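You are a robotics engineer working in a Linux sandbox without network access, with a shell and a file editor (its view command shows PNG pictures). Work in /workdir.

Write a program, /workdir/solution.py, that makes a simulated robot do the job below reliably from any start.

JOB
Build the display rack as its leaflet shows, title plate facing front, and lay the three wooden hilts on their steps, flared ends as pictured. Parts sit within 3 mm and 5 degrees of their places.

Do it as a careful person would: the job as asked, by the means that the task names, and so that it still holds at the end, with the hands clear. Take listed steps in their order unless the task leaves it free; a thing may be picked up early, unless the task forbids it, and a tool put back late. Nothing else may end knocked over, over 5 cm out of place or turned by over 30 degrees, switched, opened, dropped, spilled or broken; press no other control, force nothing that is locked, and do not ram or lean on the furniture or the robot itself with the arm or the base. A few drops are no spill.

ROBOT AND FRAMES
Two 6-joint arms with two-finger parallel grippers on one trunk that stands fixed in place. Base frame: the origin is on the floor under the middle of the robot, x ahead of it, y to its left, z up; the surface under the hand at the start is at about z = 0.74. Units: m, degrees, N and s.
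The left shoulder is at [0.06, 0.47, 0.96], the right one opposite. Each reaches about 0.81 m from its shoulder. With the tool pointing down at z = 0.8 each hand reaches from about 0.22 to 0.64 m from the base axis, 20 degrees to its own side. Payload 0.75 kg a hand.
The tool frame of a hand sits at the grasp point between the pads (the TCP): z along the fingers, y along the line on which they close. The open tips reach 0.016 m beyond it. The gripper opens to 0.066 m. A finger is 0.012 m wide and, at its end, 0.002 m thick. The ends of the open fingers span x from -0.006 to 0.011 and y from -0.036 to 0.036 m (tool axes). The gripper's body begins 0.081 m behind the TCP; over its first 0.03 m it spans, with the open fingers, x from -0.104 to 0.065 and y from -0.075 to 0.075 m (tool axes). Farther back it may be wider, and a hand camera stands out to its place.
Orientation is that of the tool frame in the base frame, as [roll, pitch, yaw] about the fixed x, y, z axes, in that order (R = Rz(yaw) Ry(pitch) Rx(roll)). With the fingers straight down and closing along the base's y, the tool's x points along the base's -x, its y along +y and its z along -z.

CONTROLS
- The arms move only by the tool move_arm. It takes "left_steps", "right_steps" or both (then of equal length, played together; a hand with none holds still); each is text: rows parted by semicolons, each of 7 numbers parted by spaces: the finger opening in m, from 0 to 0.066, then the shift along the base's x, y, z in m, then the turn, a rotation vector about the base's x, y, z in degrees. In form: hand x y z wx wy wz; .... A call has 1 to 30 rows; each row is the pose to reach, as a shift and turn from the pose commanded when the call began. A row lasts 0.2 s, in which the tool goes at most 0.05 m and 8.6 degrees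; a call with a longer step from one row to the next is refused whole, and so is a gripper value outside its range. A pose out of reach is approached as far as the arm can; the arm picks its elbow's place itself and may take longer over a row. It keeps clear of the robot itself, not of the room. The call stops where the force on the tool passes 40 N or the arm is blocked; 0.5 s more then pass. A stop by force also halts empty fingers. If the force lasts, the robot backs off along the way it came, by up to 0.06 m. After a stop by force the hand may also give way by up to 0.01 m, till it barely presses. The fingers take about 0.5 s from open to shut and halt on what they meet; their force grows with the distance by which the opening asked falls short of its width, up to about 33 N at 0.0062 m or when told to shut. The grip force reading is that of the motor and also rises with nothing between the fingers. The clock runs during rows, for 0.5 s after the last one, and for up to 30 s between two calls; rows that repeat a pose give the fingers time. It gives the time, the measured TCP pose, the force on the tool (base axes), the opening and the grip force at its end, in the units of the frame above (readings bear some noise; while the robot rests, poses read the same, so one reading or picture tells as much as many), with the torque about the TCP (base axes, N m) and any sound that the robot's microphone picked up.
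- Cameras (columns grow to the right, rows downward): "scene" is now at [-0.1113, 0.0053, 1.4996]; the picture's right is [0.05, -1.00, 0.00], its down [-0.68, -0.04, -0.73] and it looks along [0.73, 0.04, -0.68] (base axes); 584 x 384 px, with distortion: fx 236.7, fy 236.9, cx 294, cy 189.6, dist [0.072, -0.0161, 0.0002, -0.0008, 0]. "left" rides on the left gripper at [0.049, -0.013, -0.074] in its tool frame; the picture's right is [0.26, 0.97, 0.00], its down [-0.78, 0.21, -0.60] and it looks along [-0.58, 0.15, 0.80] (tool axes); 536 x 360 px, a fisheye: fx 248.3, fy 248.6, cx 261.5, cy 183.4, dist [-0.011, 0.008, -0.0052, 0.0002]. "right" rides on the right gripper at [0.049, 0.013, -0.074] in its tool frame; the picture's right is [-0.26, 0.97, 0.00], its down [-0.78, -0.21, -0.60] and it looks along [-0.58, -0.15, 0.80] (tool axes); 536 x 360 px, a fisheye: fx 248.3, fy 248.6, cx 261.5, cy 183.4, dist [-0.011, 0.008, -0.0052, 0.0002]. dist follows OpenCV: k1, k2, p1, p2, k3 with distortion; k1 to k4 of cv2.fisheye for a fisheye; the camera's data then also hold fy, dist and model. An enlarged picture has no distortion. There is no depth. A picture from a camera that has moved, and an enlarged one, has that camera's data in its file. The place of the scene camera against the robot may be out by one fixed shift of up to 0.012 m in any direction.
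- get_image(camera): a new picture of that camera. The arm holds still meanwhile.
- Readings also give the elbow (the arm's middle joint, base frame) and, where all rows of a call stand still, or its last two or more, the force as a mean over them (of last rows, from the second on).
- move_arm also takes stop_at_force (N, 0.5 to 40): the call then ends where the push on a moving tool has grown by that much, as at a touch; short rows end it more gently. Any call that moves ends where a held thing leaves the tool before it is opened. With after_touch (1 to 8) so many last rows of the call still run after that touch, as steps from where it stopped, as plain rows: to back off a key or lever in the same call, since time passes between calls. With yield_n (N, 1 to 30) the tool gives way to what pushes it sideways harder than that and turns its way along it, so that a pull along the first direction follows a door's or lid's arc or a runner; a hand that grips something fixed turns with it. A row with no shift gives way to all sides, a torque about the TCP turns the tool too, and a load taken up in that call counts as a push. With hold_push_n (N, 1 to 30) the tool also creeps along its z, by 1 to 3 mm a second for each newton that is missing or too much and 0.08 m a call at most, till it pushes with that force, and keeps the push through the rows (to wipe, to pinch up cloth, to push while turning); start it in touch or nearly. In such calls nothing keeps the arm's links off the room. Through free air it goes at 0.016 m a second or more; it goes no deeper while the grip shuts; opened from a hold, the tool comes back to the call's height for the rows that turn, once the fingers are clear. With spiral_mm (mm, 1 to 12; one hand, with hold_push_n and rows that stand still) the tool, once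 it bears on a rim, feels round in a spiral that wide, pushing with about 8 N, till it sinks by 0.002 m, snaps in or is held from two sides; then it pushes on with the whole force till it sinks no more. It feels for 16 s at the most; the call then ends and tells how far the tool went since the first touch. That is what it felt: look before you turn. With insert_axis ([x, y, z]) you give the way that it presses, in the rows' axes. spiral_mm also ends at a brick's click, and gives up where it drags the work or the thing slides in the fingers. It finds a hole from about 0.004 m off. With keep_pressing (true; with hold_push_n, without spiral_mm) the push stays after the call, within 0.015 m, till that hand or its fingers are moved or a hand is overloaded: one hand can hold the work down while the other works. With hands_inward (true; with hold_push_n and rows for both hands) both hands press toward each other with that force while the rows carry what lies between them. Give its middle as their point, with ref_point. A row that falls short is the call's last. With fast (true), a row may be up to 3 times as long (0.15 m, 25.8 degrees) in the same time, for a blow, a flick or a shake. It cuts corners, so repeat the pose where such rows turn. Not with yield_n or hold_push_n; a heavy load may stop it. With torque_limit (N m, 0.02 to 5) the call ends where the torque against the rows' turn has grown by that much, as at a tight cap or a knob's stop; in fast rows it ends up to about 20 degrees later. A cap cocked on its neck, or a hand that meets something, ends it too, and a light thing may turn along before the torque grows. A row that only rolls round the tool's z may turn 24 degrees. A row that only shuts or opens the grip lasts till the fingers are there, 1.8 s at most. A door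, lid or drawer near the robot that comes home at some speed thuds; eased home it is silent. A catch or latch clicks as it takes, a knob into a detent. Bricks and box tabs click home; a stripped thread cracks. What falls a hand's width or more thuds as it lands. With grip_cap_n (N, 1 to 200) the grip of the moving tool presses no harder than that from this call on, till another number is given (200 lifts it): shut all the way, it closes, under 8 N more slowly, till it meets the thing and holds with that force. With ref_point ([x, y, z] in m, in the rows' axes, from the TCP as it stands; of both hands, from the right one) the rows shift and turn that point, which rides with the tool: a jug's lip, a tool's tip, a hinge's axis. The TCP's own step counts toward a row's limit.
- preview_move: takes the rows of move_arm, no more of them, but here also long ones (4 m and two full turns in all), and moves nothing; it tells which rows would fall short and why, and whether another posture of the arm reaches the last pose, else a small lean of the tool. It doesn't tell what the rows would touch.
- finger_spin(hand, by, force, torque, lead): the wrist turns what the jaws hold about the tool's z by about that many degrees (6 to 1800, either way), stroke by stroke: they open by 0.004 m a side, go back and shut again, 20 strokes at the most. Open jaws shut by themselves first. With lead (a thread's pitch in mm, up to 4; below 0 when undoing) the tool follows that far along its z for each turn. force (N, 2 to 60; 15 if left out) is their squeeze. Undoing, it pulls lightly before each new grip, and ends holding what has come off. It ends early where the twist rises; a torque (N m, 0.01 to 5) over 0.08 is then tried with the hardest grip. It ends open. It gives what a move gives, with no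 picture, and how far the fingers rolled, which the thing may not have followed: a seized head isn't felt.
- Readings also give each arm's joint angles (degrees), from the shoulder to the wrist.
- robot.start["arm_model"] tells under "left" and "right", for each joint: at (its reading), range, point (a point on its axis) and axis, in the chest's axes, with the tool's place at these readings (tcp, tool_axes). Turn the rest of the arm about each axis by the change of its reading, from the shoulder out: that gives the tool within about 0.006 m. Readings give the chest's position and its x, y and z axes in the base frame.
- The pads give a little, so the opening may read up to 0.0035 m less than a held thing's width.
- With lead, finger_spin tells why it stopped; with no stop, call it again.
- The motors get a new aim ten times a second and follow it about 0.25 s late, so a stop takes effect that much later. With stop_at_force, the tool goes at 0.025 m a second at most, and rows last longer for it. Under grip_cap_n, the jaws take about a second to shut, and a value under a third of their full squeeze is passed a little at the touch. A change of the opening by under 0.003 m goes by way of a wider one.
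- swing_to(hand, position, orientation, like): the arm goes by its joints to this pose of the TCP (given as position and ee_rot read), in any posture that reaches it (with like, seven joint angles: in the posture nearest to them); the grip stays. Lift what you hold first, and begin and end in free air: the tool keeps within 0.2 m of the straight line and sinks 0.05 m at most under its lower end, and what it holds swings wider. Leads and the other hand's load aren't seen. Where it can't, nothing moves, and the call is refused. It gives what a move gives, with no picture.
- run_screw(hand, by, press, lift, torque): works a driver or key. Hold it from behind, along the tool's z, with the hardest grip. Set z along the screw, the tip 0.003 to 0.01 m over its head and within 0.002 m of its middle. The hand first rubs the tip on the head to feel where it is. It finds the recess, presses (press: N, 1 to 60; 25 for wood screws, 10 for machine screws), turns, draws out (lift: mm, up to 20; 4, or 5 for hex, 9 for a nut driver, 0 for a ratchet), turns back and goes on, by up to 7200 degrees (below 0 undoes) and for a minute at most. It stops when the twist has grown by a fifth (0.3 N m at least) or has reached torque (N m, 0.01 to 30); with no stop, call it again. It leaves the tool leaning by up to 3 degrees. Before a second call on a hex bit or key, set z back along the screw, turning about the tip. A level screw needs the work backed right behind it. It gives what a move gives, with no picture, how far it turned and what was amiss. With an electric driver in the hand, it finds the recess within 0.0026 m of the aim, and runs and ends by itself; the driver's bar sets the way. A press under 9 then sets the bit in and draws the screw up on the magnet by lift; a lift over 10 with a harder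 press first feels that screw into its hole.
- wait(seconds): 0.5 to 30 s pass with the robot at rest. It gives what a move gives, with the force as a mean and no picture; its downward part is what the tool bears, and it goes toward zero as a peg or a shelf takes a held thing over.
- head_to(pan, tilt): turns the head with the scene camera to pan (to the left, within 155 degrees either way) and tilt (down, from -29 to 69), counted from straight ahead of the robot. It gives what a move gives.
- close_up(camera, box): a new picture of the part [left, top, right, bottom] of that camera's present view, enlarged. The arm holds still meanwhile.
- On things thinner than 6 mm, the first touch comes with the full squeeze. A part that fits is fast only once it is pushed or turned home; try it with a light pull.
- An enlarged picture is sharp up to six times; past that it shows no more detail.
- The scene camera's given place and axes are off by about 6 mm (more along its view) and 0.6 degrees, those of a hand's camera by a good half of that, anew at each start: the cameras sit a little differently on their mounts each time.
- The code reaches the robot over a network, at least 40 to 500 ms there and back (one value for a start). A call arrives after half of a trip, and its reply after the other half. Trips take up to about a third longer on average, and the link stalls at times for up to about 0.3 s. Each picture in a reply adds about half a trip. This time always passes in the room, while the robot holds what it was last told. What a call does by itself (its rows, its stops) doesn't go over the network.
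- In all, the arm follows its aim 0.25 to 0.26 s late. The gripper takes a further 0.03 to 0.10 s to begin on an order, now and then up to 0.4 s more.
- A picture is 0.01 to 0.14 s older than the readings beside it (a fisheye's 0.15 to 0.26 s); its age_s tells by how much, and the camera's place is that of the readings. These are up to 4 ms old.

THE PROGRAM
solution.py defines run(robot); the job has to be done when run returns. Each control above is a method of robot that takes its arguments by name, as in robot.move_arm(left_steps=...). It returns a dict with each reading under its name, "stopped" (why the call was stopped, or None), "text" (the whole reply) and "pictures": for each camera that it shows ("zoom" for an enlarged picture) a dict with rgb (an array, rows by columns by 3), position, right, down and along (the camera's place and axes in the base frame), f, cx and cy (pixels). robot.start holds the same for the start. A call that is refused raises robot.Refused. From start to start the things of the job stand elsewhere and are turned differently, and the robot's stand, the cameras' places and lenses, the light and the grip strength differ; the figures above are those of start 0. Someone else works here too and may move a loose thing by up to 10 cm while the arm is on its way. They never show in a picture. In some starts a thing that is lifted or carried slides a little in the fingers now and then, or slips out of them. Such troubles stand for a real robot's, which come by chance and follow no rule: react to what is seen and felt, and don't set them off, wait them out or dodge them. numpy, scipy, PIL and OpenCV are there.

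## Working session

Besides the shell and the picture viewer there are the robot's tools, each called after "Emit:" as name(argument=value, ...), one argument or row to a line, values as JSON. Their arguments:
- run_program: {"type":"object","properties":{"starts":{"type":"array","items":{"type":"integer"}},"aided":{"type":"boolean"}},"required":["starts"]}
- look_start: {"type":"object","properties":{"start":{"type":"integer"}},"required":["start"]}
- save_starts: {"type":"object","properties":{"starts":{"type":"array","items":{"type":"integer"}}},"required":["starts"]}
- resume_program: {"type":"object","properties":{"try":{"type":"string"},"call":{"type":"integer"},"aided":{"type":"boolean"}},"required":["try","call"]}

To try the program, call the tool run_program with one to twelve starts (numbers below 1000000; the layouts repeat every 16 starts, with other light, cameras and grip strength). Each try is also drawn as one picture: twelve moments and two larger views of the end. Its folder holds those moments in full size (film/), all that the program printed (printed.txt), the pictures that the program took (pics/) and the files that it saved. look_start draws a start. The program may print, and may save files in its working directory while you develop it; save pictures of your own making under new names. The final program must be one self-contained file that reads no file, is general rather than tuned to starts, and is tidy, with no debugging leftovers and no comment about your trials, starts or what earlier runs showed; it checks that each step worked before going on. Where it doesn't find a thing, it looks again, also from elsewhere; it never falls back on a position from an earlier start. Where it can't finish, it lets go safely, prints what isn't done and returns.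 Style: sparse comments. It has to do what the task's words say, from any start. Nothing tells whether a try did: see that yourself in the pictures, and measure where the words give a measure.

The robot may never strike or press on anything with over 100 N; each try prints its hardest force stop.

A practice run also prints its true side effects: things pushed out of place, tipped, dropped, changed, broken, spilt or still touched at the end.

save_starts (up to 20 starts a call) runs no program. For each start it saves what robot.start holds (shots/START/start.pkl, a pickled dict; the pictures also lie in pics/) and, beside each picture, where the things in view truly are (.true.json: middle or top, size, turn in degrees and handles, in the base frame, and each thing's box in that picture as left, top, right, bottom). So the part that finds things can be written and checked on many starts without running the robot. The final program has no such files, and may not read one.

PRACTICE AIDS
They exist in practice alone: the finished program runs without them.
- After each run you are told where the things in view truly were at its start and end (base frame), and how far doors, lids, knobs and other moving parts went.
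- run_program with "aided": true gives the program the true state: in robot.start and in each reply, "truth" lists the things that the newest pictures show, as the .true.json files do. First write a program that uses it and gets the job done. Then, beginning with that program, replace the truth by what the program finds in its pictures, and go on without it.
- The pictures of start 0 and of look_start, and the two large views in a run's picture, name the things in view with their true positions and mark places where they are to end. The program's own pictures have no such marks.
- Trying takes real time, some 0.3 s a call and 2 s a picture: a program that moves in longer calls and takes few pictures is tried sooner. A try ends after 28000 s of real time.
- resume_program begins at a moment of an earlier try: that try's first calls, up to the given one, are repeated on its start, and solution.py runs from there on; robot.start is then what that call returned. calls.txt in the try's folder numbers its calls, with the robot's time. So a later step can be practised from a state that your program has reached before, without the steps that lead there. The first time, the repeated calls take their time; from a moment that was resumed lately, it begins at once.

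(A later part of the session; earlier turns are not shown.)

View /workdir/runs/003_start0/film.png

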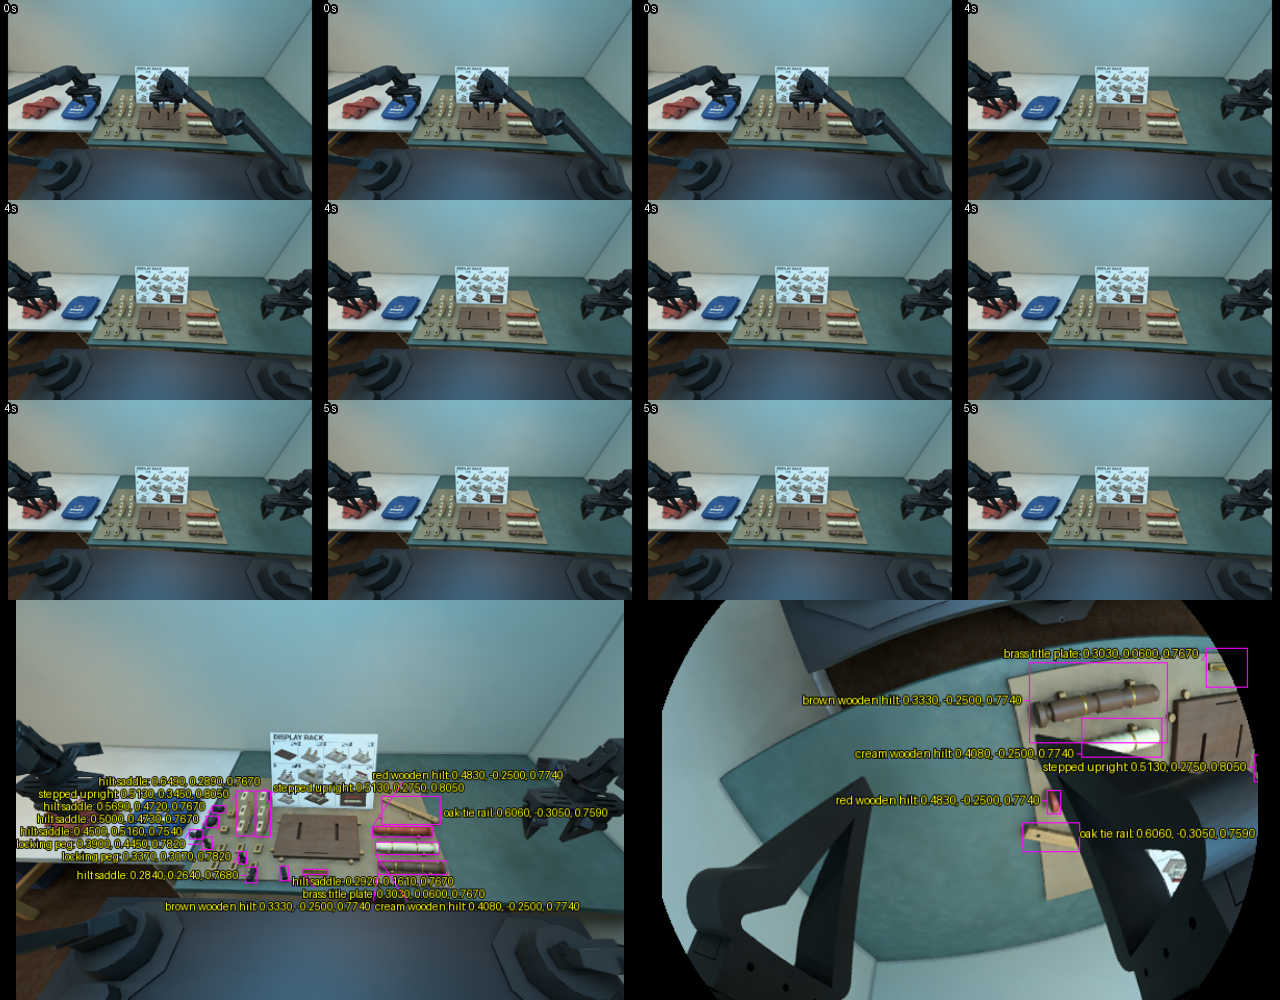

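View /workdir/runs/003_start0/pics/003_zoom.png

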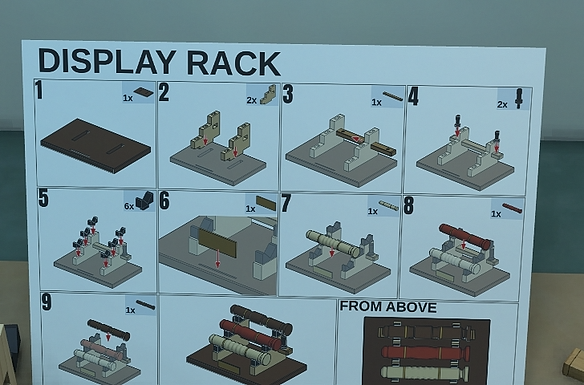

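```bash
cd /workdir; mkdir -p tmp; cat > mont.py <<'E'
import sys
from PIL import Image, ImageDraw
def mont(files,out,cols=2,scale=1.0):
    ims=[Image.open(f).convert('RGB') for f in files]
    ims=[i.resize((int(i.width*scale),int(i.height*scale)),Image.LANCZOS) if scale!=1 else i for i in ims]
    w=max(i.width for i in ims);h=max(i.height for i in ims)
    rows=(len(ims)+cols-1)//cols
    M=Image.new('RGB',(w*cols,h*rows))
    d=ImageDraw.Draw(M)
    for k,i in enumerate(ims):
        M.paste(i,(k%cols*w,k//cols*h)); d.text((k%cols*w+3,k//cols*h+3),files[k].split('/')[-1][:-4],fill=(255,255,0))
    M.save(out)
if __name__=='__main__':
    mont(sys.argv[4:],sys.argv[1],int(sys.argv[2]),float(sys.argv[3]))
E
python3 mont.py tmp/a.png 2 1 runs/003_start0/pics/00[4-9]_zoom.png; python3 mont.py tmp/b.png 2 1.3 runs/003_start0/pics/01[0-2]_zoom.png runs/003_start0/pics/002_scene.png
```

```text
(no output)
```

View /workdir/tmp/a.png

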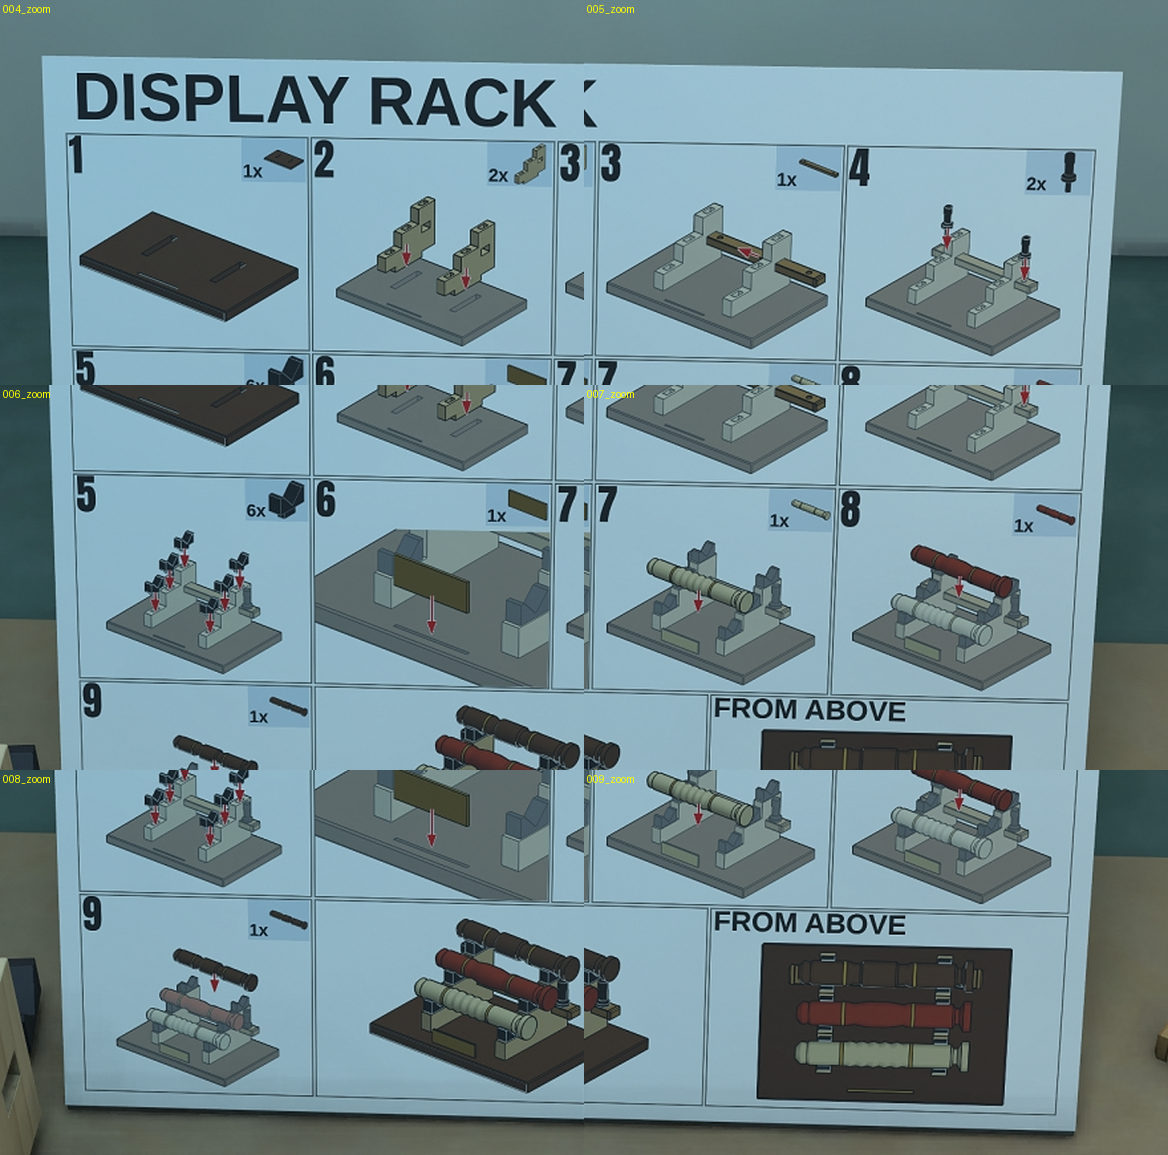

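View /workdir/tmp/b.png

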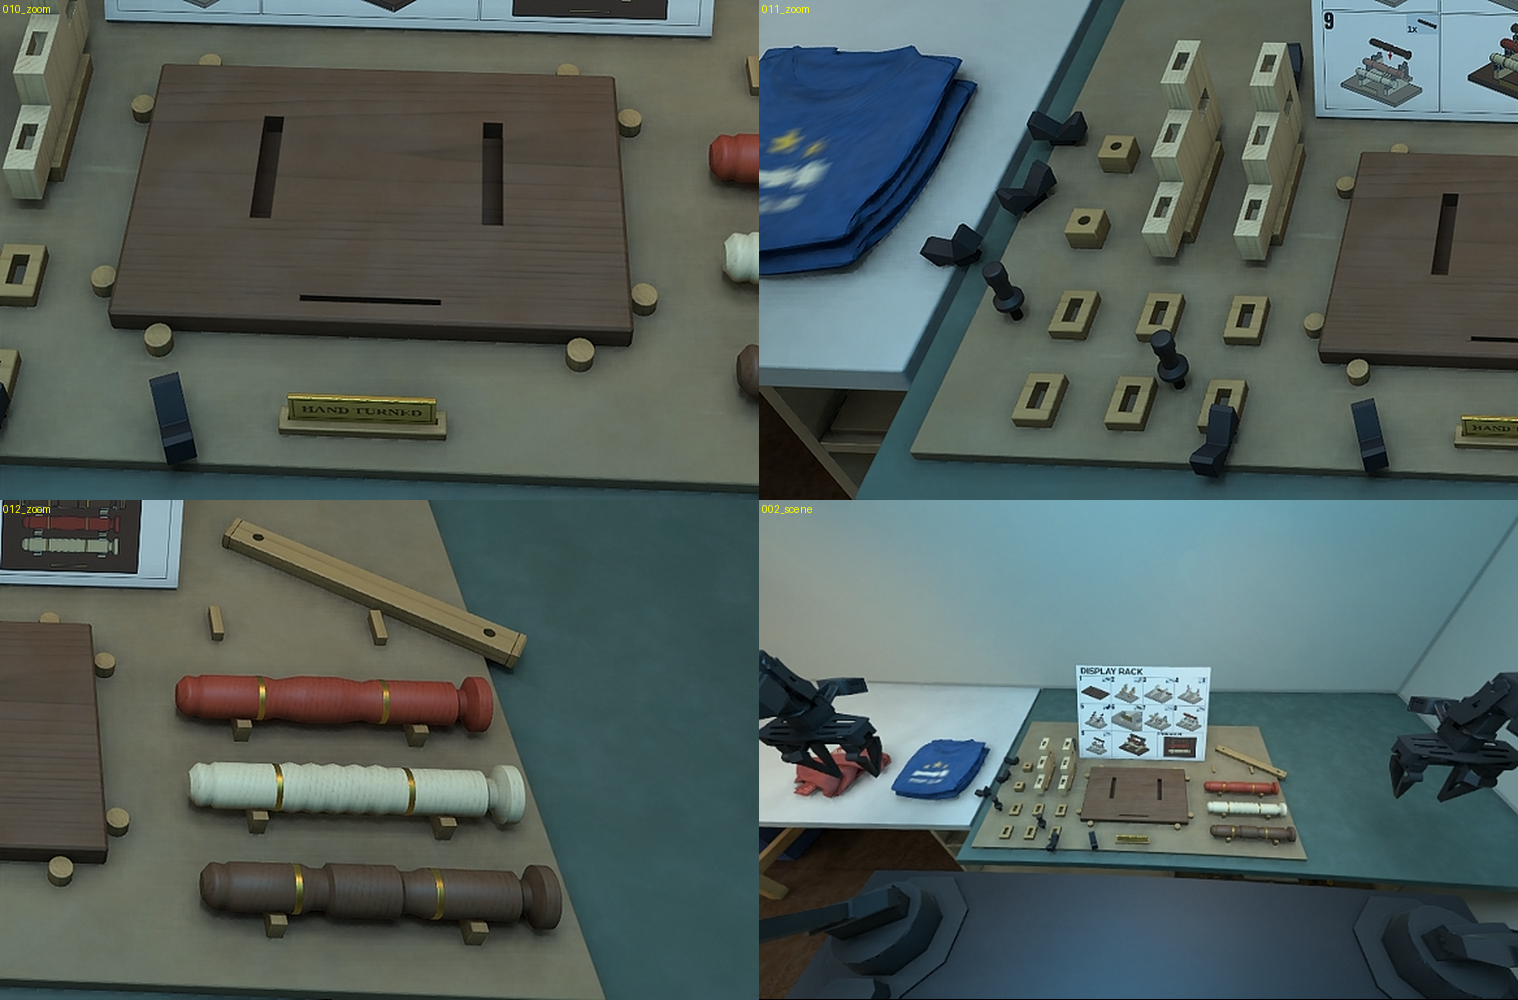

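```bash
cd /workdir; cat > solution.py <<'E'
import numpy as np, pickle
def rows(d,n,g=0.066):
    return ";".join("%f %f %f %f 0 0 0"%(g,*(np.array(d)*(i+1)/n)) for i in range(n))
def proj(c,p):
    d=np.array(p)-c['position']; x=d@c['right']/(d@c['along']); y=d@c['down']/(d@c['along'])
    r2=x*x+y*y; k=1+c['dist'][0]*r2+c['dist'][1]*r2*r2
    return np.array([c['cx']+c['f']*x*k, c['cy']+c['fy']*y*k])
def run(robot):
    s=robot.start
    P=np.array([t for t in s['truth'] if t['name']=='walnut plinth'][0]['centre'])
    r=robot.move_arm(right_steps=rows(np.array([0.2,-0.6,1.1])-s['right_position'],18), left_steps=rows(np.array([0.2,0.65,1.1])-s['left_position'],18))
    r=robot.get_image(camera='scene')
    c=r['pictures']['scene']
    for off,w in (((0.19,0,0.09),130),((0,0,0),110),((0.0,0.33,0),170),((0,-0.32,0),150)):
        u,v=proj(c,P+off)
        r=robot.close_up(camera='scene',box=[int(u-w/2),int(v-w/3),int(u+w/2),int(v+w/3)])
E
python3 - <<'E'
import pickle
for s in range(16):
    d=pickle.load(open(f'/workdir/shots/{s}/start.pkl','rb'))
    p=d['pictures']
    print(s,d['left_position'],d['right_position'],d['head pan, tilt'],p['scene']['position'],p['scene']['rgb'].shape,p['scene']['f'],p['left']['rgb'].shape,p['left']['f'],p['right']['f'],p['left']['model'],d['left_grip_width'])
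E
```

```text
0 [0.3402, 0.413, 1.0183] [0.2868, 0.016, 1.0321] [3.1, 43.1] [-0.1113  0.0053  1.4996] (384, 584, 3) 236.7 (360, 536, 3) 248.3 248.3 fisheye 0.0657
1 [0.3296, 0.3301, 1.061] [0.2871, -0.0212, 1.0412] [1.9, 43.1] [-0.1113  0.0032  1.4995] (384, 584, 3) 252.6 (360, 536, 3) 248.3 248.3 fisheye 0.0658
2 [0.4032, 0.2248, 0.9937] [0.3429, -0.0802, 1.0125] [4.2, 58.4] [-0.1294  0.0057  1.4763] (384, 584, 3) 229.3 (360, 536, 3) 248.3 248.3 fisheye 0.0661
3 [0.4041, 0.3379, 1.0174] [0.3505, -0.0122, 0.9618] [9.1, 54.8] [-0.1255  0.013   1.4812] (384, 584, 3) 269.2 (360, 536, 3) 248.3 248.3 fisheye 0.0661
4 [0.4252, 0.3257, 1.0461] [0.3437, -0.0752, 0.9632] [9.7, 43.4] [-0.1128  0.016   1.4991] (384, 584, 3) 217.5 (360, 536, 3) 248.3 248.3 fisheye 0.0659
5 [0.3013, 0.1866, 1.0889] [0.3448, -0.0677, 0.9636] [-14.5, 64.5] [-0.1403 -0.0173  1.4684] (384, 584, 3) 231.4 (360, 536, 3) 248.3 248.3 fisheye 0.0658
6 [0.3274, 0.3534, 1.012] [0.3508, -0.0134, 0.9625] [2.9, 62.2] [-0.1346  0.0037  1.4713] (384, 584, 3) 276.0 (360, 536, 3) 248.3 248.3 fisheye 0.066
7 [0.3424, 0.2403, 1.0425] [0.3426, -0.0797, 0.963] [-3.5, 56.5] [-0.1268 -0.0049  1.4789] (384, 584, 3) 297.9 (360, 536, 3) 248.3 248.3 fisheye 0.0659
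8 [0.3973, 0.4062, 1.0434] [0.3507, -0.0125, 0.9898] [2.4, 42.8] [-0.1109  0.004   1.5001] (384, 584, 3) 251.4 (360, 536, 3) 248.3 248.3 fisheye 0.0663
9 [0.3458, 0.2348, 1.0247] [0.344, -0.0708, 0.9635] [-9.8, 53.8] [-0.1244 -0.0142  1.4827] (384, 584, 3) 232.5 (360, 536, 3) 248.3 248.3 fisheye 0.0662
10 [0.3951, 0.351, 1.0808] [0.3484, -0.0415, 0.9629] [4.7, 51.4] [-0.1205  0.0071  1.4863] (384, 584, 3) 248.6 (360, 536, 3) 248.3 248.3 fisheye 0.066
11 [0.3173, 0.3428, 1.0083] [0.2859, 0.0142, 0.9628] [-3.2, 41.7] [-0.11   -0.0054  1.5019] (384, 584, 3) 224.2 (360, 536, 3) 248.3 248.3 fisheye 0.0659
12 [0.3344, 0.2512, 1.0584] [0.3505, -0.0155, 0.9627] [-0.6, 43.9] [-1.1200e-01 -1.1000e-03  1.4982e+00] (384, 584, 3) 277.4 (360, 536, 3) 248.3 248.3 fisheye 0.0662
13 [0.3289, 0.3997, 1.0453] [0.2873, 0.0046, 1.0425] [13.1, 54.2] [-0.1258  0.0189  1.4821] (384, 584, 3) 246.3 (360, 536, 3) 248.3 248.3 fisheye 0.0655
14 [0.3462, 0.2345, 1.0414] [0.2783, -0.0755, 1.0725] [3.2, 46.8] [-0.1151  0.0051  1.4935] (384, 584, 3) 246.8 (360, 536, 3) 248.3 248.3 fisheye 0.0662
15 [0.3658, 0.2897, 1.0854] [0.287, -0.0223, 1.0329] [-8.8, 46.2] [-0.1154 -0.0142  1.4944] (384, 584, 3) 247.9 (360, 536, 3) 248.3 248.3 fisheye 0.066
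```

Emit:
run_program(
  starts=[2,3,5,9,14,15],
  aided=true,
)

```text
start 2: the program ran to its end; ended at 5 s after 6 calls; force stops 0; side effects: none; picture: runs/004_start2/film.png
truly, at the start (base frame, m): stepped upright middle [0.463, 0.125, 0.805], turned -90.0 degrees; stepped upright middle [0.463, 0.195, 0.805], turned -90.0 degrees; oak tie rail middle [0.518, -0.395, 0.769], turned -90.0 degrees; locking peg middle [0.238, 0.316, 0.782], turned -163.0 degrees; locking peg middle [0.459, 0.236, 0.782], turned -32.0 degrees; hilt saddle middle [0.413, 0.325, 0.767], turned 94.0 degrees; hilt saddle middle [0.235, 0.196, 0.767], turned -179.0 degrees; hilt saddle middle [0.577, 0.317, 0.767], turned -135.0 degrees; hilt saddle middle [0.282, 0.066, 0.76], turned 97.0 degrees; hilt saddle middle [0.601, 0.164, 0.767], turned -86.0 degrees; hilt saddle middle [0.332, 0.296, 0.767], turned 96.0 degrees; brass title plate middle [0.253, -0.09, 0.767], turned -90.0 degrees; cream wooden hilt middle [0.358, -0.4, 0.774], turned -90.0 degrees; red wooden hilt middle [0.433, -0.4, 0.774], turned -90.0 degrees; brown wooden hilt middle [0.283, -0.4, 0.774], turned -90.0 degrees; walnut plinth middle [0.405, -0.09, 0.761], turned -90.0 degrees
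truly, at the end (base frame, m): stepped upright middle [0.463, 0.125, 0.805], turned -90.0 degrees; stepped upright middle [0.463, 0.195, 0.805], turned -90.0 degrees; oak tie rail middle [0.518, -0.395, 0.769], turned -90.0 degrees; locking peg middle [0.238, 0.316, 0.782], turned -163.0 degrees; locking peg middle [0.459, 0.236, 0.782], turned -32.0 degrees; hilt saddle middle [0.413, 0.325, 0.767], turned 94.0 degrees; hilt saddle middle [0.235, 0.196, 0.767], turned -179.0 degrees; hilt saddle middle [0.577, 0.317, 0.767], turned -135.0 degrees; hilt saddle middle [0.282, 0.066, 0.76], turned 97.0 degrees; hilt saddle middle [0.601, 0.164, 0.767], turned -86.0 degrees; hilt saddle middle [0.332, 0.296, 0.767], turned 96.0 degrees; brass title plate middle [0.253, -0.09, 0.767], turned -90.0 degrees; cream wooden hilt middle [0.358, -0.4, 0.774], turned -90.0 degrees; red wooden hilt middle [0.433, -0.4, 0.774], turned -90.0 degrees; brown wooden hilt middle [0.283, -0.4, 0.774], turned -90.0 degrees

start 3: the program ran to its end; ended at 6 s after 6 calls; force stops 0; side effects: none; picture: runs/004_start3/film.png
truly, at the start (base frame, m): stepped upright middle [0.613, 0.225, 0.805], turned -90.0 degrees; stepped upright middle [0.613, 0.295, 0.805], turned -90.0 degrees; oak tie rail middle [0.639, -0.389, 0.759], turned 86.0 degrees; locking peg middle [0.363, 0.264, 0.77], turned -114.0 degrees; locking peg middle [0.411, 0.304, 0.782], turned -64.0 degrees; hilt saddle middle [0.582, 0.415, 0.767], turned 4.0 degrees; hilt saddle middle [0.473, 0.475, 0.748], turned 135.0 degrees; hilt saddle middle [0.391, 0.115, 0.767], turned 129.0 degrees; hilt saddle middle [0.694, 0.371, 0.767], turned -55.0 degrees; hilt saddle middle [0.459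, 0.292, 0.768], turned -152.0 degrees; hilt saddle middle [0.584, 0.33, 0.767], turned 81.0 degrees; brass title plate middle [0.403, 0.01, 0.767], turned -90.0 degrees; cream wooden hilt middle [0.508, -0.3, 0.774], turned -90.0 degrees; red wooden hilt middle [0.583, -0.3, 0.774], turned -90.0 degrees; brown wooden hilt middle [0.433, -0.3, 0.774], turned -90.0 degrees; walnut plinth middle [0.556, 0.01, 0.761], turned -90.0 degrees
truly, at the end (base frame, m): stepped upright middle [0.613, 0.225, 0.805], turned -90.0 degrees; stepped upright middle [0.613, 0.295, 0.805], turned -90.0 degrees; oak tie rail middle [0.639, -0.389, 0.759], turned 86.0 degrees; locking peg middle [0.363, 0.264, 0.77], turned -114.0 degrees; locking peg middle [0.411, 0.304, 0.782], turned -64.0 degrees; hilt saddle middle [0.582, 0.415, 0.767], turned 4.0 degrees; hilt saddle middle [0.473, 0.475, 0.748], turned 135.0 degrees; hilt saddle middle [0.391, 0.115, 0.767], turned 129.0 degrees; hilt saddle middle [0.694, 0.371, 0.767], turned -55.0 degrees; hilt saddle middle [0.459, 0.292, 0.768], turned -152.0 degrees; hilt saddle middle [0.584, 0.33, 0.767], turned 81.0 degrees; brass title plate middle [0.403, 0.01, 0.767], turned -90.0 degrees; cream wooden hilt middle [0.508, -0.3, 0.774], turned -90.0 degrees; red wooden hilt middle [0.583, -0.3, 0.774], turned -90.0 degrees; brown wooden hilt middle [0.433, -0.3, 0.774], turned -90.0 degrees

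start 5: the program ran to its end; ended at 5 s after 6 calls; force stops 0; side effects: none; picture: runs/004_start5/film.png
truly, at the start (base frame, m): stepped upright middle [0.513, 0.125, 0.805], turned -90.0 degrees; stepped upright middle [0.513, 0.195, 0.805], turned -90.0 degrees; oak tie rail middle [0.568, -0.395, 0.769], turned -90.0 degrees; locking peg middle [0.4, 0.202, 0.782], turned -38.0 degrees; locking peg middle [0.53, 0.233, 0.782], turned -173.0 degrees; hilt saddle middle [0.295, -0.167, 0.767], turned -89.0 degrees; hilt saddle middle [0.261, 0.296, 0.755], turned -167.0 degrees; hilt saddle middle [0.259, 0.164, 0.755], turned 176.0 degrees; hilt saddle middle [0.626, 0.216, 0.767], turned 66.0 degrees; hilt saddle middle [0.559, 0.324, 0.767], turned 135.0 degrees; hilt saddle middle [0.386, 0.308, 0.767], turned 24.0 degrees; brass title plate middle [0.303, -0.09, 0.767], turned -90.0 degrees; cream wooden hilt middle [0.408, -0.4, 0.774], turned -90.0 degrees; red wooden hilt middle [0.483, -0.4, 0.774], turned -90.0 degrees; brown wooden hilt middle [0.32, -0.42, 0.775], turned 108.0 degrees; walnut plinth middle [0.455, -0.09, 0.761], turned -90.0 degrees
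truly, at the end (base frame, m): stepped upright middle [0.513, 0.125, 0.805], turned -90.0 degrees; stepped upright middle [0.513, 0.195, 0.805], turned -90.0 degrees; oak tie rail middle [0.568, -0.395, 0.769], turned -90.0 degrees; locking peg middle [0.4, 0.202, 0.782], turned -38.0 degrees; locking peg middle [0.53, 0.233, 0.782], turned -173.0 degrees; hilt saddle middle [0.295, -0.167, 0.767], turned -89.0 degrees; hilt saddle middle [0.261, 0.296, 0.755], turned -167.0 degrees; hilt saddle middle [0.259, 0.164, 0.755], turned 176.0 degrees; hilt saddle middle [0.626, 0.216, 0.767], turned 66.0 degrees; hilt saddle middle [0.559, 0.324, 0.767], turned 135.0 degrees; hilt saddle middle [0.386, 0.308, 0.767], turned 24.0 degrees; brass title plate middle [0.303, -0.09, 0.767], turned -90.0 degrees; cream wooden hilt middle [0.408, -0.4, 0.774], turned -90.0 degrees; red wooden hilt middle [0.483, -0.4, 0.774], turned -90.0 degrees; brown wooden hilt middle [0.32, -0.42, 0.775], turned 108.0 degrees

start 9: the program ran to its end; ended at 5 s after 6 calls; force stops 0; side effects: none; picture: runs/004_start9/film.png
truly, at the start (base frame, m): stepped upright middle [0.663, 0.175, 0.805], turned -90.0 degrees; stepped upright middle [0.663, 0.245, 0.805], turned -90.0 degrees; oak tie rail middle [0.79, -0.409, 0.759], turned -77.0 degrees; locking peg middle [0.468, 0.267, 0.782], turned 71.0 degrees; locking peg middle [0.492, 0.16, 0.782], turned -173.0 degrees; hilt saddle middle [0.656, 0.421, 0.748], turned 91.0 degrees; hilt saddle middle [0.585, 0.409, 0.748], turned -114.0 degrees; hilt saddle middle [0.465, 0.08, 0.767], turned 2.0 degrees; hilt saddle middle [0.45, 0.028, 0.767], turned 110.0 degrees; hilt saddle middle [0.454, 0.143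, 0.768], turned 9.0 degrees; hilt saddle middle [0.779, 0.294, 0.767], turned -138.0 degrees; brass title plate middle [0.453, -0.04, 0.767], turned -90.0 degrees; cream wooden hilt middle [0.558, -0.35, 0.774], turned -90.0 degrees; red wooden hilt middle [0.633, -0.35, 0.774], turned -90.0 degrees; brown wooden hilt middle [0.483, -0.35, 0.774], turned -90.0 degrees; walnut plinth middle [0.605, -0.04, 0.761], turned -90.0 degrees
truly, at the end (base frame, m): stepped upright middle [0.663, 0.175, 0.805], turned -90.0 degrees; stepped upright middle [0.663, 0.245, 0.805], turned -90.0 degrees; oak tie rail middle [0.79, -0.409, 0.759], turned -77.0 degrees; locking peg middle [0.468, 0.267, 0.782], turned 71.0 degrees; locking peg middle [0.492, 0.16, 0.782], turned -173.0 degrees; hilt saddle middle [0.656, 0.421, 0.748], turned 91.0 degrees; hilt saddle middle [0.585, 0.409, 0.748], turned -114.0 degrees; hilt saddle middle [0.465, 0.08, 0.767], turned 2.0 degrees; hilt saddle middle [0.45, 0.028, 0.767], turned 110.0 degrees; hilt saddle middle [0.454, 0.143, 0.768], turned 9.0 degrees; hilt saddle middle [0.779, 0.294, 0.767], turned -138.0 degrees; brass title plate middle [0.453, -0.04, 0.767], turned -90.0 degrees; cream wooden hilt middle [0.558, -0.35, 0.774], turned -90.0 degrees; red wooden hilt middle [0.633, -0.35, 0.774], turned -90.0 degrees; brown wooden hilt middle [0.483, -0.35, 0.774], turned -90.0 degrees

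start 14: the program ran to its end; ended at 7 s after 6 calls; force stops 0; side effects: none; picture: runs/004_start14/film.png
truly, at the start (base frame, m): stepped upright middle [0.513, 0.175, 0.805], turned -90.0 degrees; stepped upright middle [0.513, 0.245, 0.805], turned -90.0 degrees; oak tie rail middle [0.657, -0.338, 0.759], turned 18.0 degrees; locking peg middle [0.629, 0.228, 0.782], turned -59.0 degrees; locking peg middle [0.401, 0.264, 0.782], turned 12.0 degrees; hilt saddle middle [0.302, 0.115, 0.767], turned 137.0 degrees; hilt saddle middle [0.446, 0.21, 0.767], turned -83.0 degrees; hilt saddle middle [0.328, 0.339, 0.767], turned 101.0 degrees; hilt saddle middle [0.629, 0.334, 0.767], turned -22.0 degrees; hilt saddle middle [0.476, 0.406, 0.756], turned 180.0 degrees; hilt saddle middle [0.355, 0.397, 0.755], turned -88.0 degrees; brass title plate middle [0.303, -0.04, 0.767], turned -90.0 degrees; cream wooden hilt middle [0.408, -0.35, 0.774], turned -90.0 degrees; red wooden hilt middle [0.483, -0.35, 0.774], turned -90.0 degrees; brown wooden hilt middle [0.333, -0.35, 0.774], turned -90.0 degrees; walnut plinth middle [0.455, -0.04, 0.761], turned -90.0 degrees
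truly, at the end (base frame, m): stepped upright middle [0.513, 0.175, 0.805], turned -90.0 degrees; stepped upright middle [0.513, 0.245, 0.805], turned -90.0 degrees; oak tie rail middle [0.657, -0.338, 0.759], turned 18.0 degrees; locking peg middle [0.629, 0.228, 0.782], turned -59.0 degrees; locking peg middle [0.401, 0.264, 0.782], turned 12.0 degrees; hilt saddle middle [0.302, 0.115, 0.767], turned 137.0 degrees; hilt saddle middle [0.446, 0.21, 0.767], turned -83.0 degrees; hilt saddle middle [0.328, 0.339, 0.767], turned 101.0 degrees; hilt saddle middle [0.629, 0.334, 0.767], turned -22.0 degrees; hilt saddle middle [0.476, 0.406, 0.756], turned 180.0 degrees; hilt saddle middle [0.355, 0.397, 0.755], turned -88.0 degrees; brass title plate middle [0.303, -0.04, 0.767], turned -90.0 degrees; cream wooden hilt middle [0.408, -0.35, 0.774], turned -90.0 degrees; red wooden hilt middle [0.483, -0.35, 0.774], turned -90.0 degrees; brown wooden hilt middle [0.333, -0.35, 0.774], turned -90.0 degrees

start 15: the program ran to its end; ended at 5 s after 6 calls; force stops 0; side effects: none; picture: runs/004_start15/film.png
truly, at the start (base frame, m): stepped upright middle [0.563, 0.225, 0.805], turned -90.0 degrees; stepped upright middle [0.563, 0.295, 0.805], turned -90.0 degrees; oak tie rail middle [0.618, -0.295, 0.769], turned -90.0 degrees; locking peg middle [0.645, 0.404, 0.782], turned 62.0 degrees; locking peg middle [0.411, 0.314, 0.782], turned -130.0 degrees; hilt saddle middle [0.358, 0.409, 0.767], turned 132.0 degrees; hilt saddle middle [0.305, 0.253, 0.748], turned 42.0 degrees; hilt saddle middle [0.478, 0.455, 0.748], turned -68.0 degrees; hilt saddle middle [0.475, 0.374, 0.767], turned -138.0 degrees; hilt saddle middle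 [0.418, 0.388, 0.767], turned -138.0 degrees; hilt saddle middle [0.664, 0.339, 0.767], turned -58.0 degrees; brass title plate middle [0.353, 0.01, 0.767], turned -90.0 degrees; cream wooden hilt middle [0.458, -0.3, 0.774], turned -90.0 degrees; red wooden hilt middle [0.533, -0.3, 0.774], turned -90.0 degrees; brown wooden hilt middle [0.383, -0.3, 0.774], turned -90.0 degrees; walnut plinth middle [0.505, 0.01, 0.761], turned -90.0 degrees
truly, at the end (base frame, m): stepped upright middle [0.563, 0.225, 0.805], turned -90.0 degrees; stepped upright middle [0.563, 0.295, 0.805], turned -90.0 degrees; oak tie rail middle [0.618, -0.295, 0.769], turned -90.0 degrees; locking peg middle [0.645, 0.404, 0.782], turned 62.0 degrees; locking peg middle [0.411, 0.314, 0.782], turned -130.0 degrees; hilt saddle middle [0.358, 0.409, 0.767], turned 132.0 degrees; hilt saddle middle [0.305, 0.253, 0.748], turned 42.0 degrees; hilt saddle middle [0.478, 0.455, 0.748], turned -68.0 degrees; hilt saddle middle [0.475, 0.374, 0.767], turned -138.0 degrees; hilt saddle middle [0.418, 0.388, 0.767], turned -138.0 degrees; hilt saddle middle [0.664, 0.339, 0.767], turned -58.0 degrees; brass title plate middle [0.353, 0.01, 0.767], turned -90.0 degrees; cream wooden hilt middle [0.458, -0.3, 0.774], turned -90.0 degrees; red wooden hilt middle [0.533, -0.3, 0.774], turned -90.0 degrees; brown wooden hilt middle [0.383, -0.3, 0.774], turned -90.0 degrees
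```

```bash
cd /workdir; python3 mont.py tmp/a.png 3 1 runs/004_start{2,3,5,9,14,15}/pics/003_zoom.png; python3 mont.py tmp/b.png 3 1 runs/004_start{2,3,5,9,14,15}/pics/005_zoom.png;  python3 mont.py tmp/c.png 3 1 runs/004_start{2,3,5,9,14,15}/pics/006_zoom.png
```

```text
(no output)
```

View /workdir/tmp/a.png

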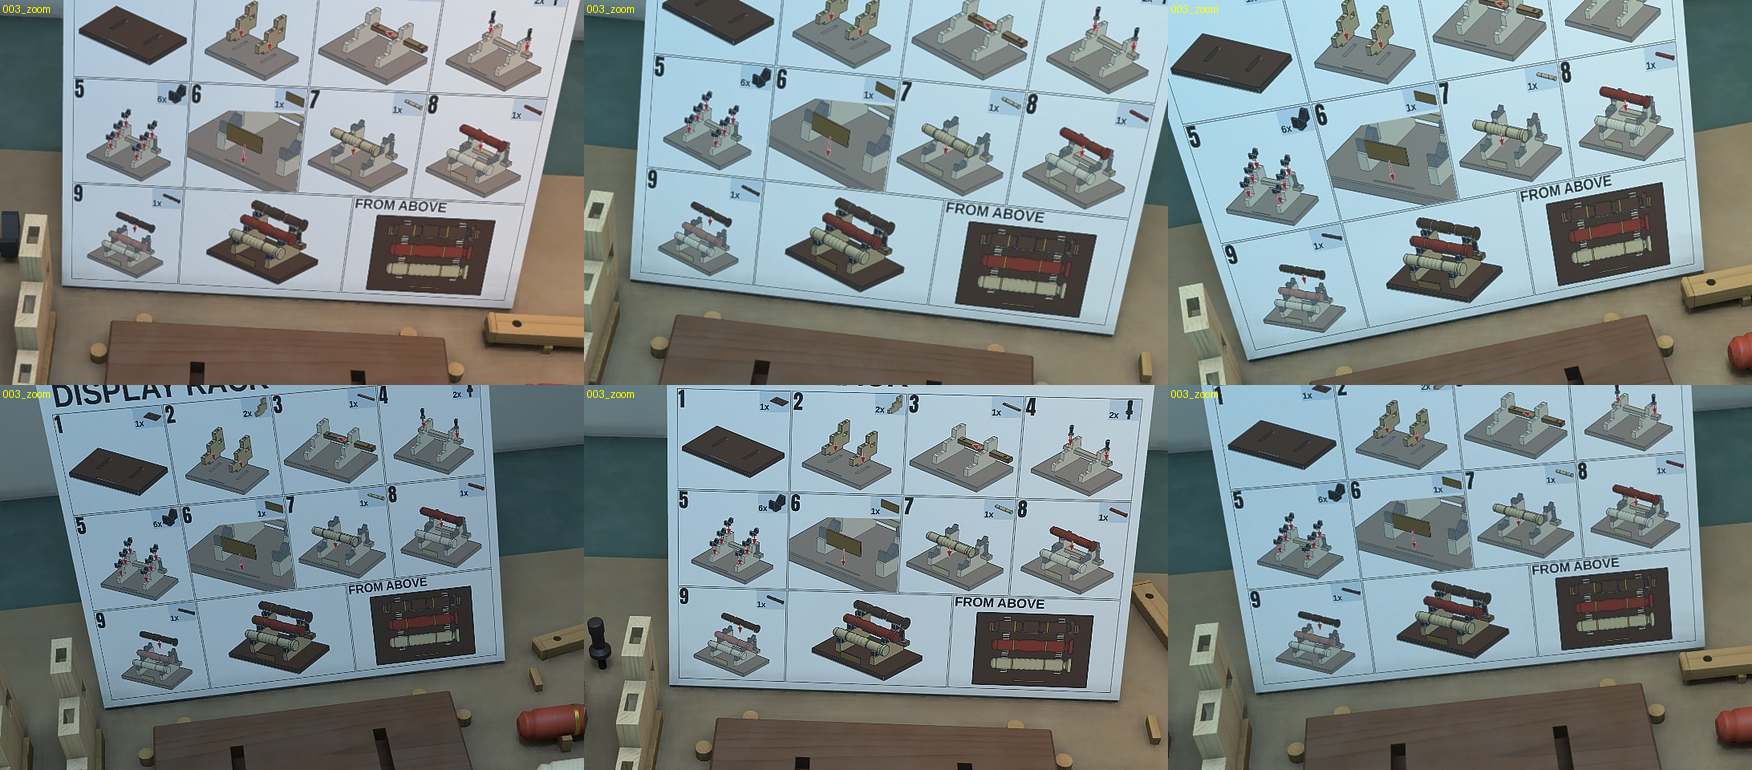

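View /workdir/tmp/b.png

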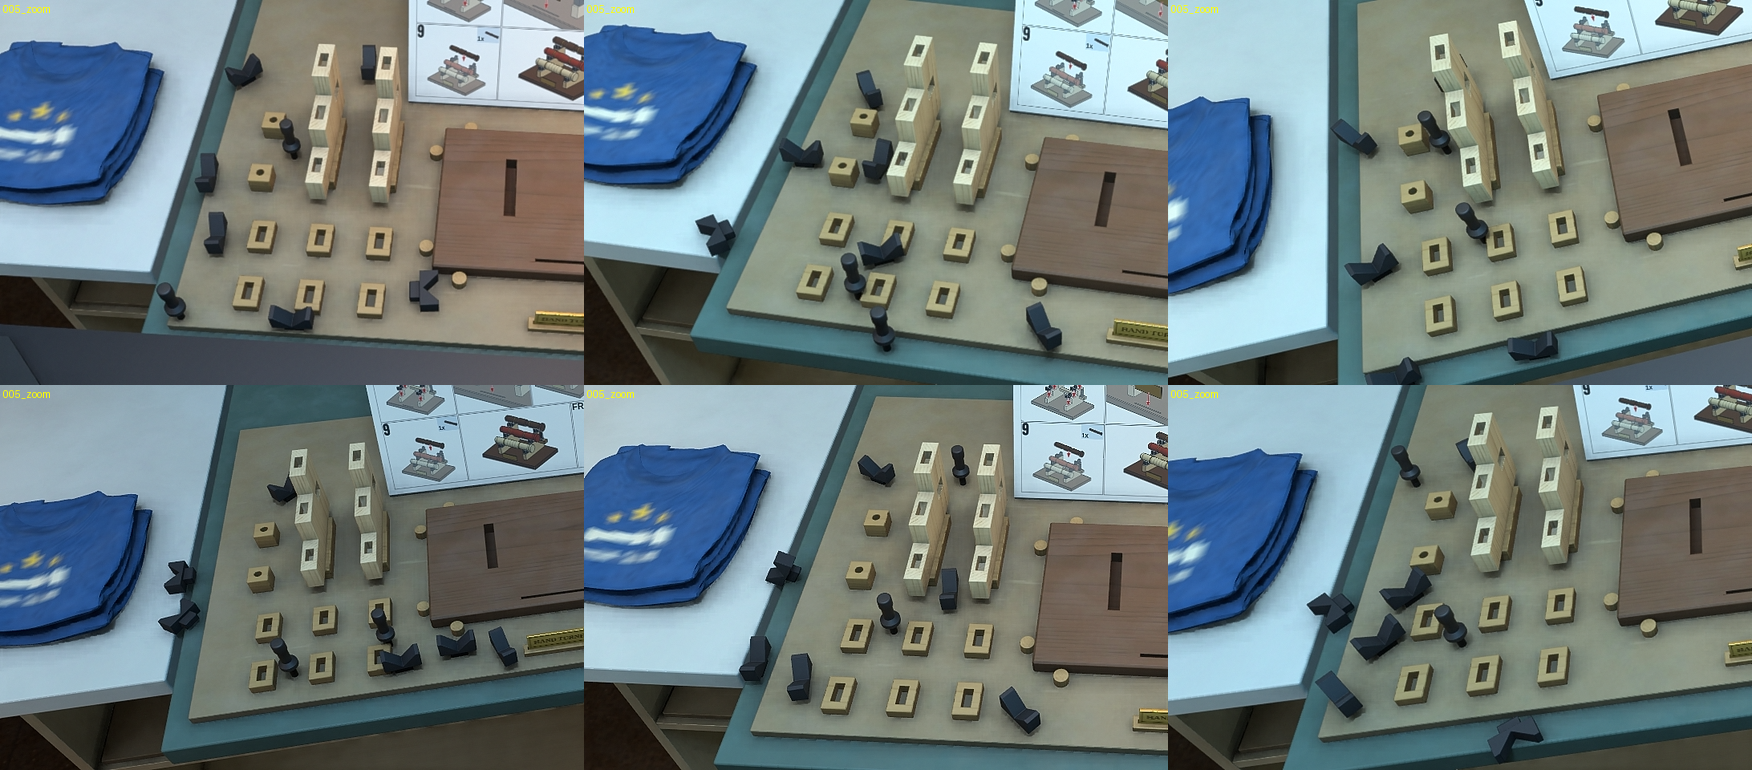

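View /workdir/tmp/c.png

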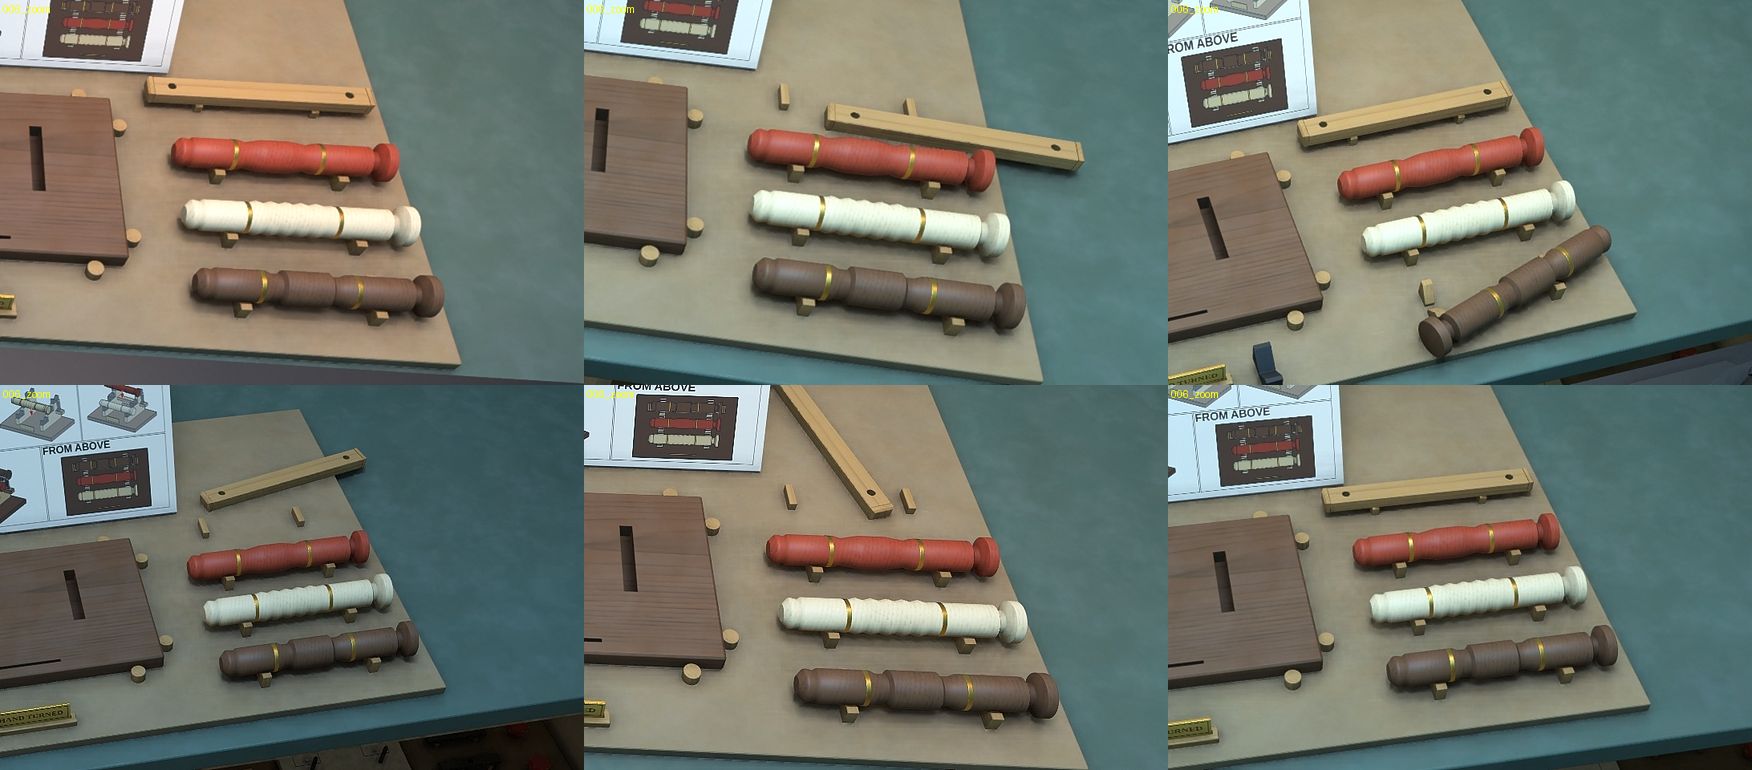

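```bash
cd /workdir; cat > explib.py <<'E'
import numpy as np, pickle
from scipy.spatial.transform import Rotation as Rot
LOG=[]
class Wrap:
    def __init__(s,r): s.r=r; s.start=r.start; s.Refused=r.Refused
    def __getattr__(s,n):
        def f(**k):
            o=getattr(s.r,n)(**k); LOG.append((n,k,o)); return o
        return f
def save(): pickle.dump(LOG,open('log.pkl','wb'))
def toolR(az,tilt,spin=0):
    # fingers lean by tilt toward azimuth az; spin 0: camera on the near side
    return (Rot.from_euler('z',az,degrees=True)*Rot.from_euler('y',-tilt,degrees=True)*Rot.from_euler('z',spin,degrees=True)).as_matrix()@np.diag([-1.,1,-1])
def swing(robot,hand,p,R):
    try:
        r=robot.swing_to(hand=hand,position=[float(x) for x in p],orientation=[float(x) for x in Rot.from_matrix(R).as_euler('xyz',degrees=True)])
    except robot.Refused as e:
        print('refused',hand,p,e); return None
    Rm=Rot.from_euler('xyz',r[hand+'_ee_rot'],degrees=True).as_matrix()
    print(hand,np.round(p,3),'err mm',np.round((np.array(r[hand+'_position'])-p)*1000,1),'deg',np.round(Rot.from_matrix(Rm@R.T).as_rotvec(degrees=True),1),r[hand+'_joint angles'],r[hand+'_contact_force'],r['time'],r['stopped'])
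    return r
def proj(c,p):
    d=np.array(p)-c['position']; x=d@c['right']; y=d@c['down']; z=d@c['along']
    if c.get('model')=='fisheye':
        r=np.hypot(x,y); t=np.arctan2(r,z); k=c['dist']; td=t*(1+k[0]*t**2+k[1]*t**4+k[2]*t**6+k[3]*t**8)
        return np.array([c['cx']+c['f']*x*td/r, c['cy']+c['fy']*y*td/r])
    x/=z;y/=z
    r2=x*x+y*y; k=1+c['dist'][0]*r2+c['dist'][1]*r2*r2
    return np.array([c['cx']+c['f']*x*k, c['cy']+c['fy']*y*k])
def zoom(robot,cam,c,p,w):
    u,v=proj(c,p); H,W=c['rgb'].shape[:2]; h=w*H/W
    u=np.clip(u,w/2,W-w/2); v=np.clip(v,h/2,H-h/2)
    return robot.close_up(camera=cam,box=[int(u-w/2),int(v-h/2),int(u+w/2),int(v+h/2)])
E
cat explib.py > solution.py; cat >> solution.py <<'E'
def run(robot):
    robot=Wrap(robot)
    swing(robot,'right',np.array([0.25,-0.45,1.05]),toolR(0,0))
    r=robot.preview_move(left_steps="0.066 0.5 0 -0.2 0 0 0"); print(r['text'])
    for p,R,tg in (
        ((0.27,0.20,0.84),toolR(0,20),[((0.292,0.161,0.767),150),((0.337,0.307,0.782),150)]),
        ((0.31,0.31,0.86),toolR(0,45),[((0.337,0.307,0.782),200),((0.513,0.31,0.805),250)]),
        ((0.50,0.42,0.86),toolR(-90,45),[((0.513,0.345,0.805),350)]),
        ((0.56,0.42,0.84),toolR(0,50),[((0.569,0.472,0.767),150),((0.649,0.289,0.767),100)]),
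        ((0.50,0.31,0.93),toolR(0,10,180),[((0.513,0.31,0.85),300)]),
        ((0.43,0.50,0.83),toolR(0,45),[((0.45,0.516,0.754),150),((0.5,0.473,0.767),120)]),
        ):
        swing(robot,'left',np.array(p)+[0,0,0.12],R)
        if swing(robot,'left',np.array(p),R) is None: continue
        c=robot.get_image(camera='left')['pictures']['left']
        for t,w in tg: zoom(robot,'left',c,t,w)
        c=robot.get_image(camera='scene')['pictures']['scene']
        zoom(robot,'scene',c,np.array(p)-R[:,2]*0.07,130)
        swing(robot,'left',np.array(p)+[0,0,0.12],R)
    save()
E
```

```text
(no output)
```

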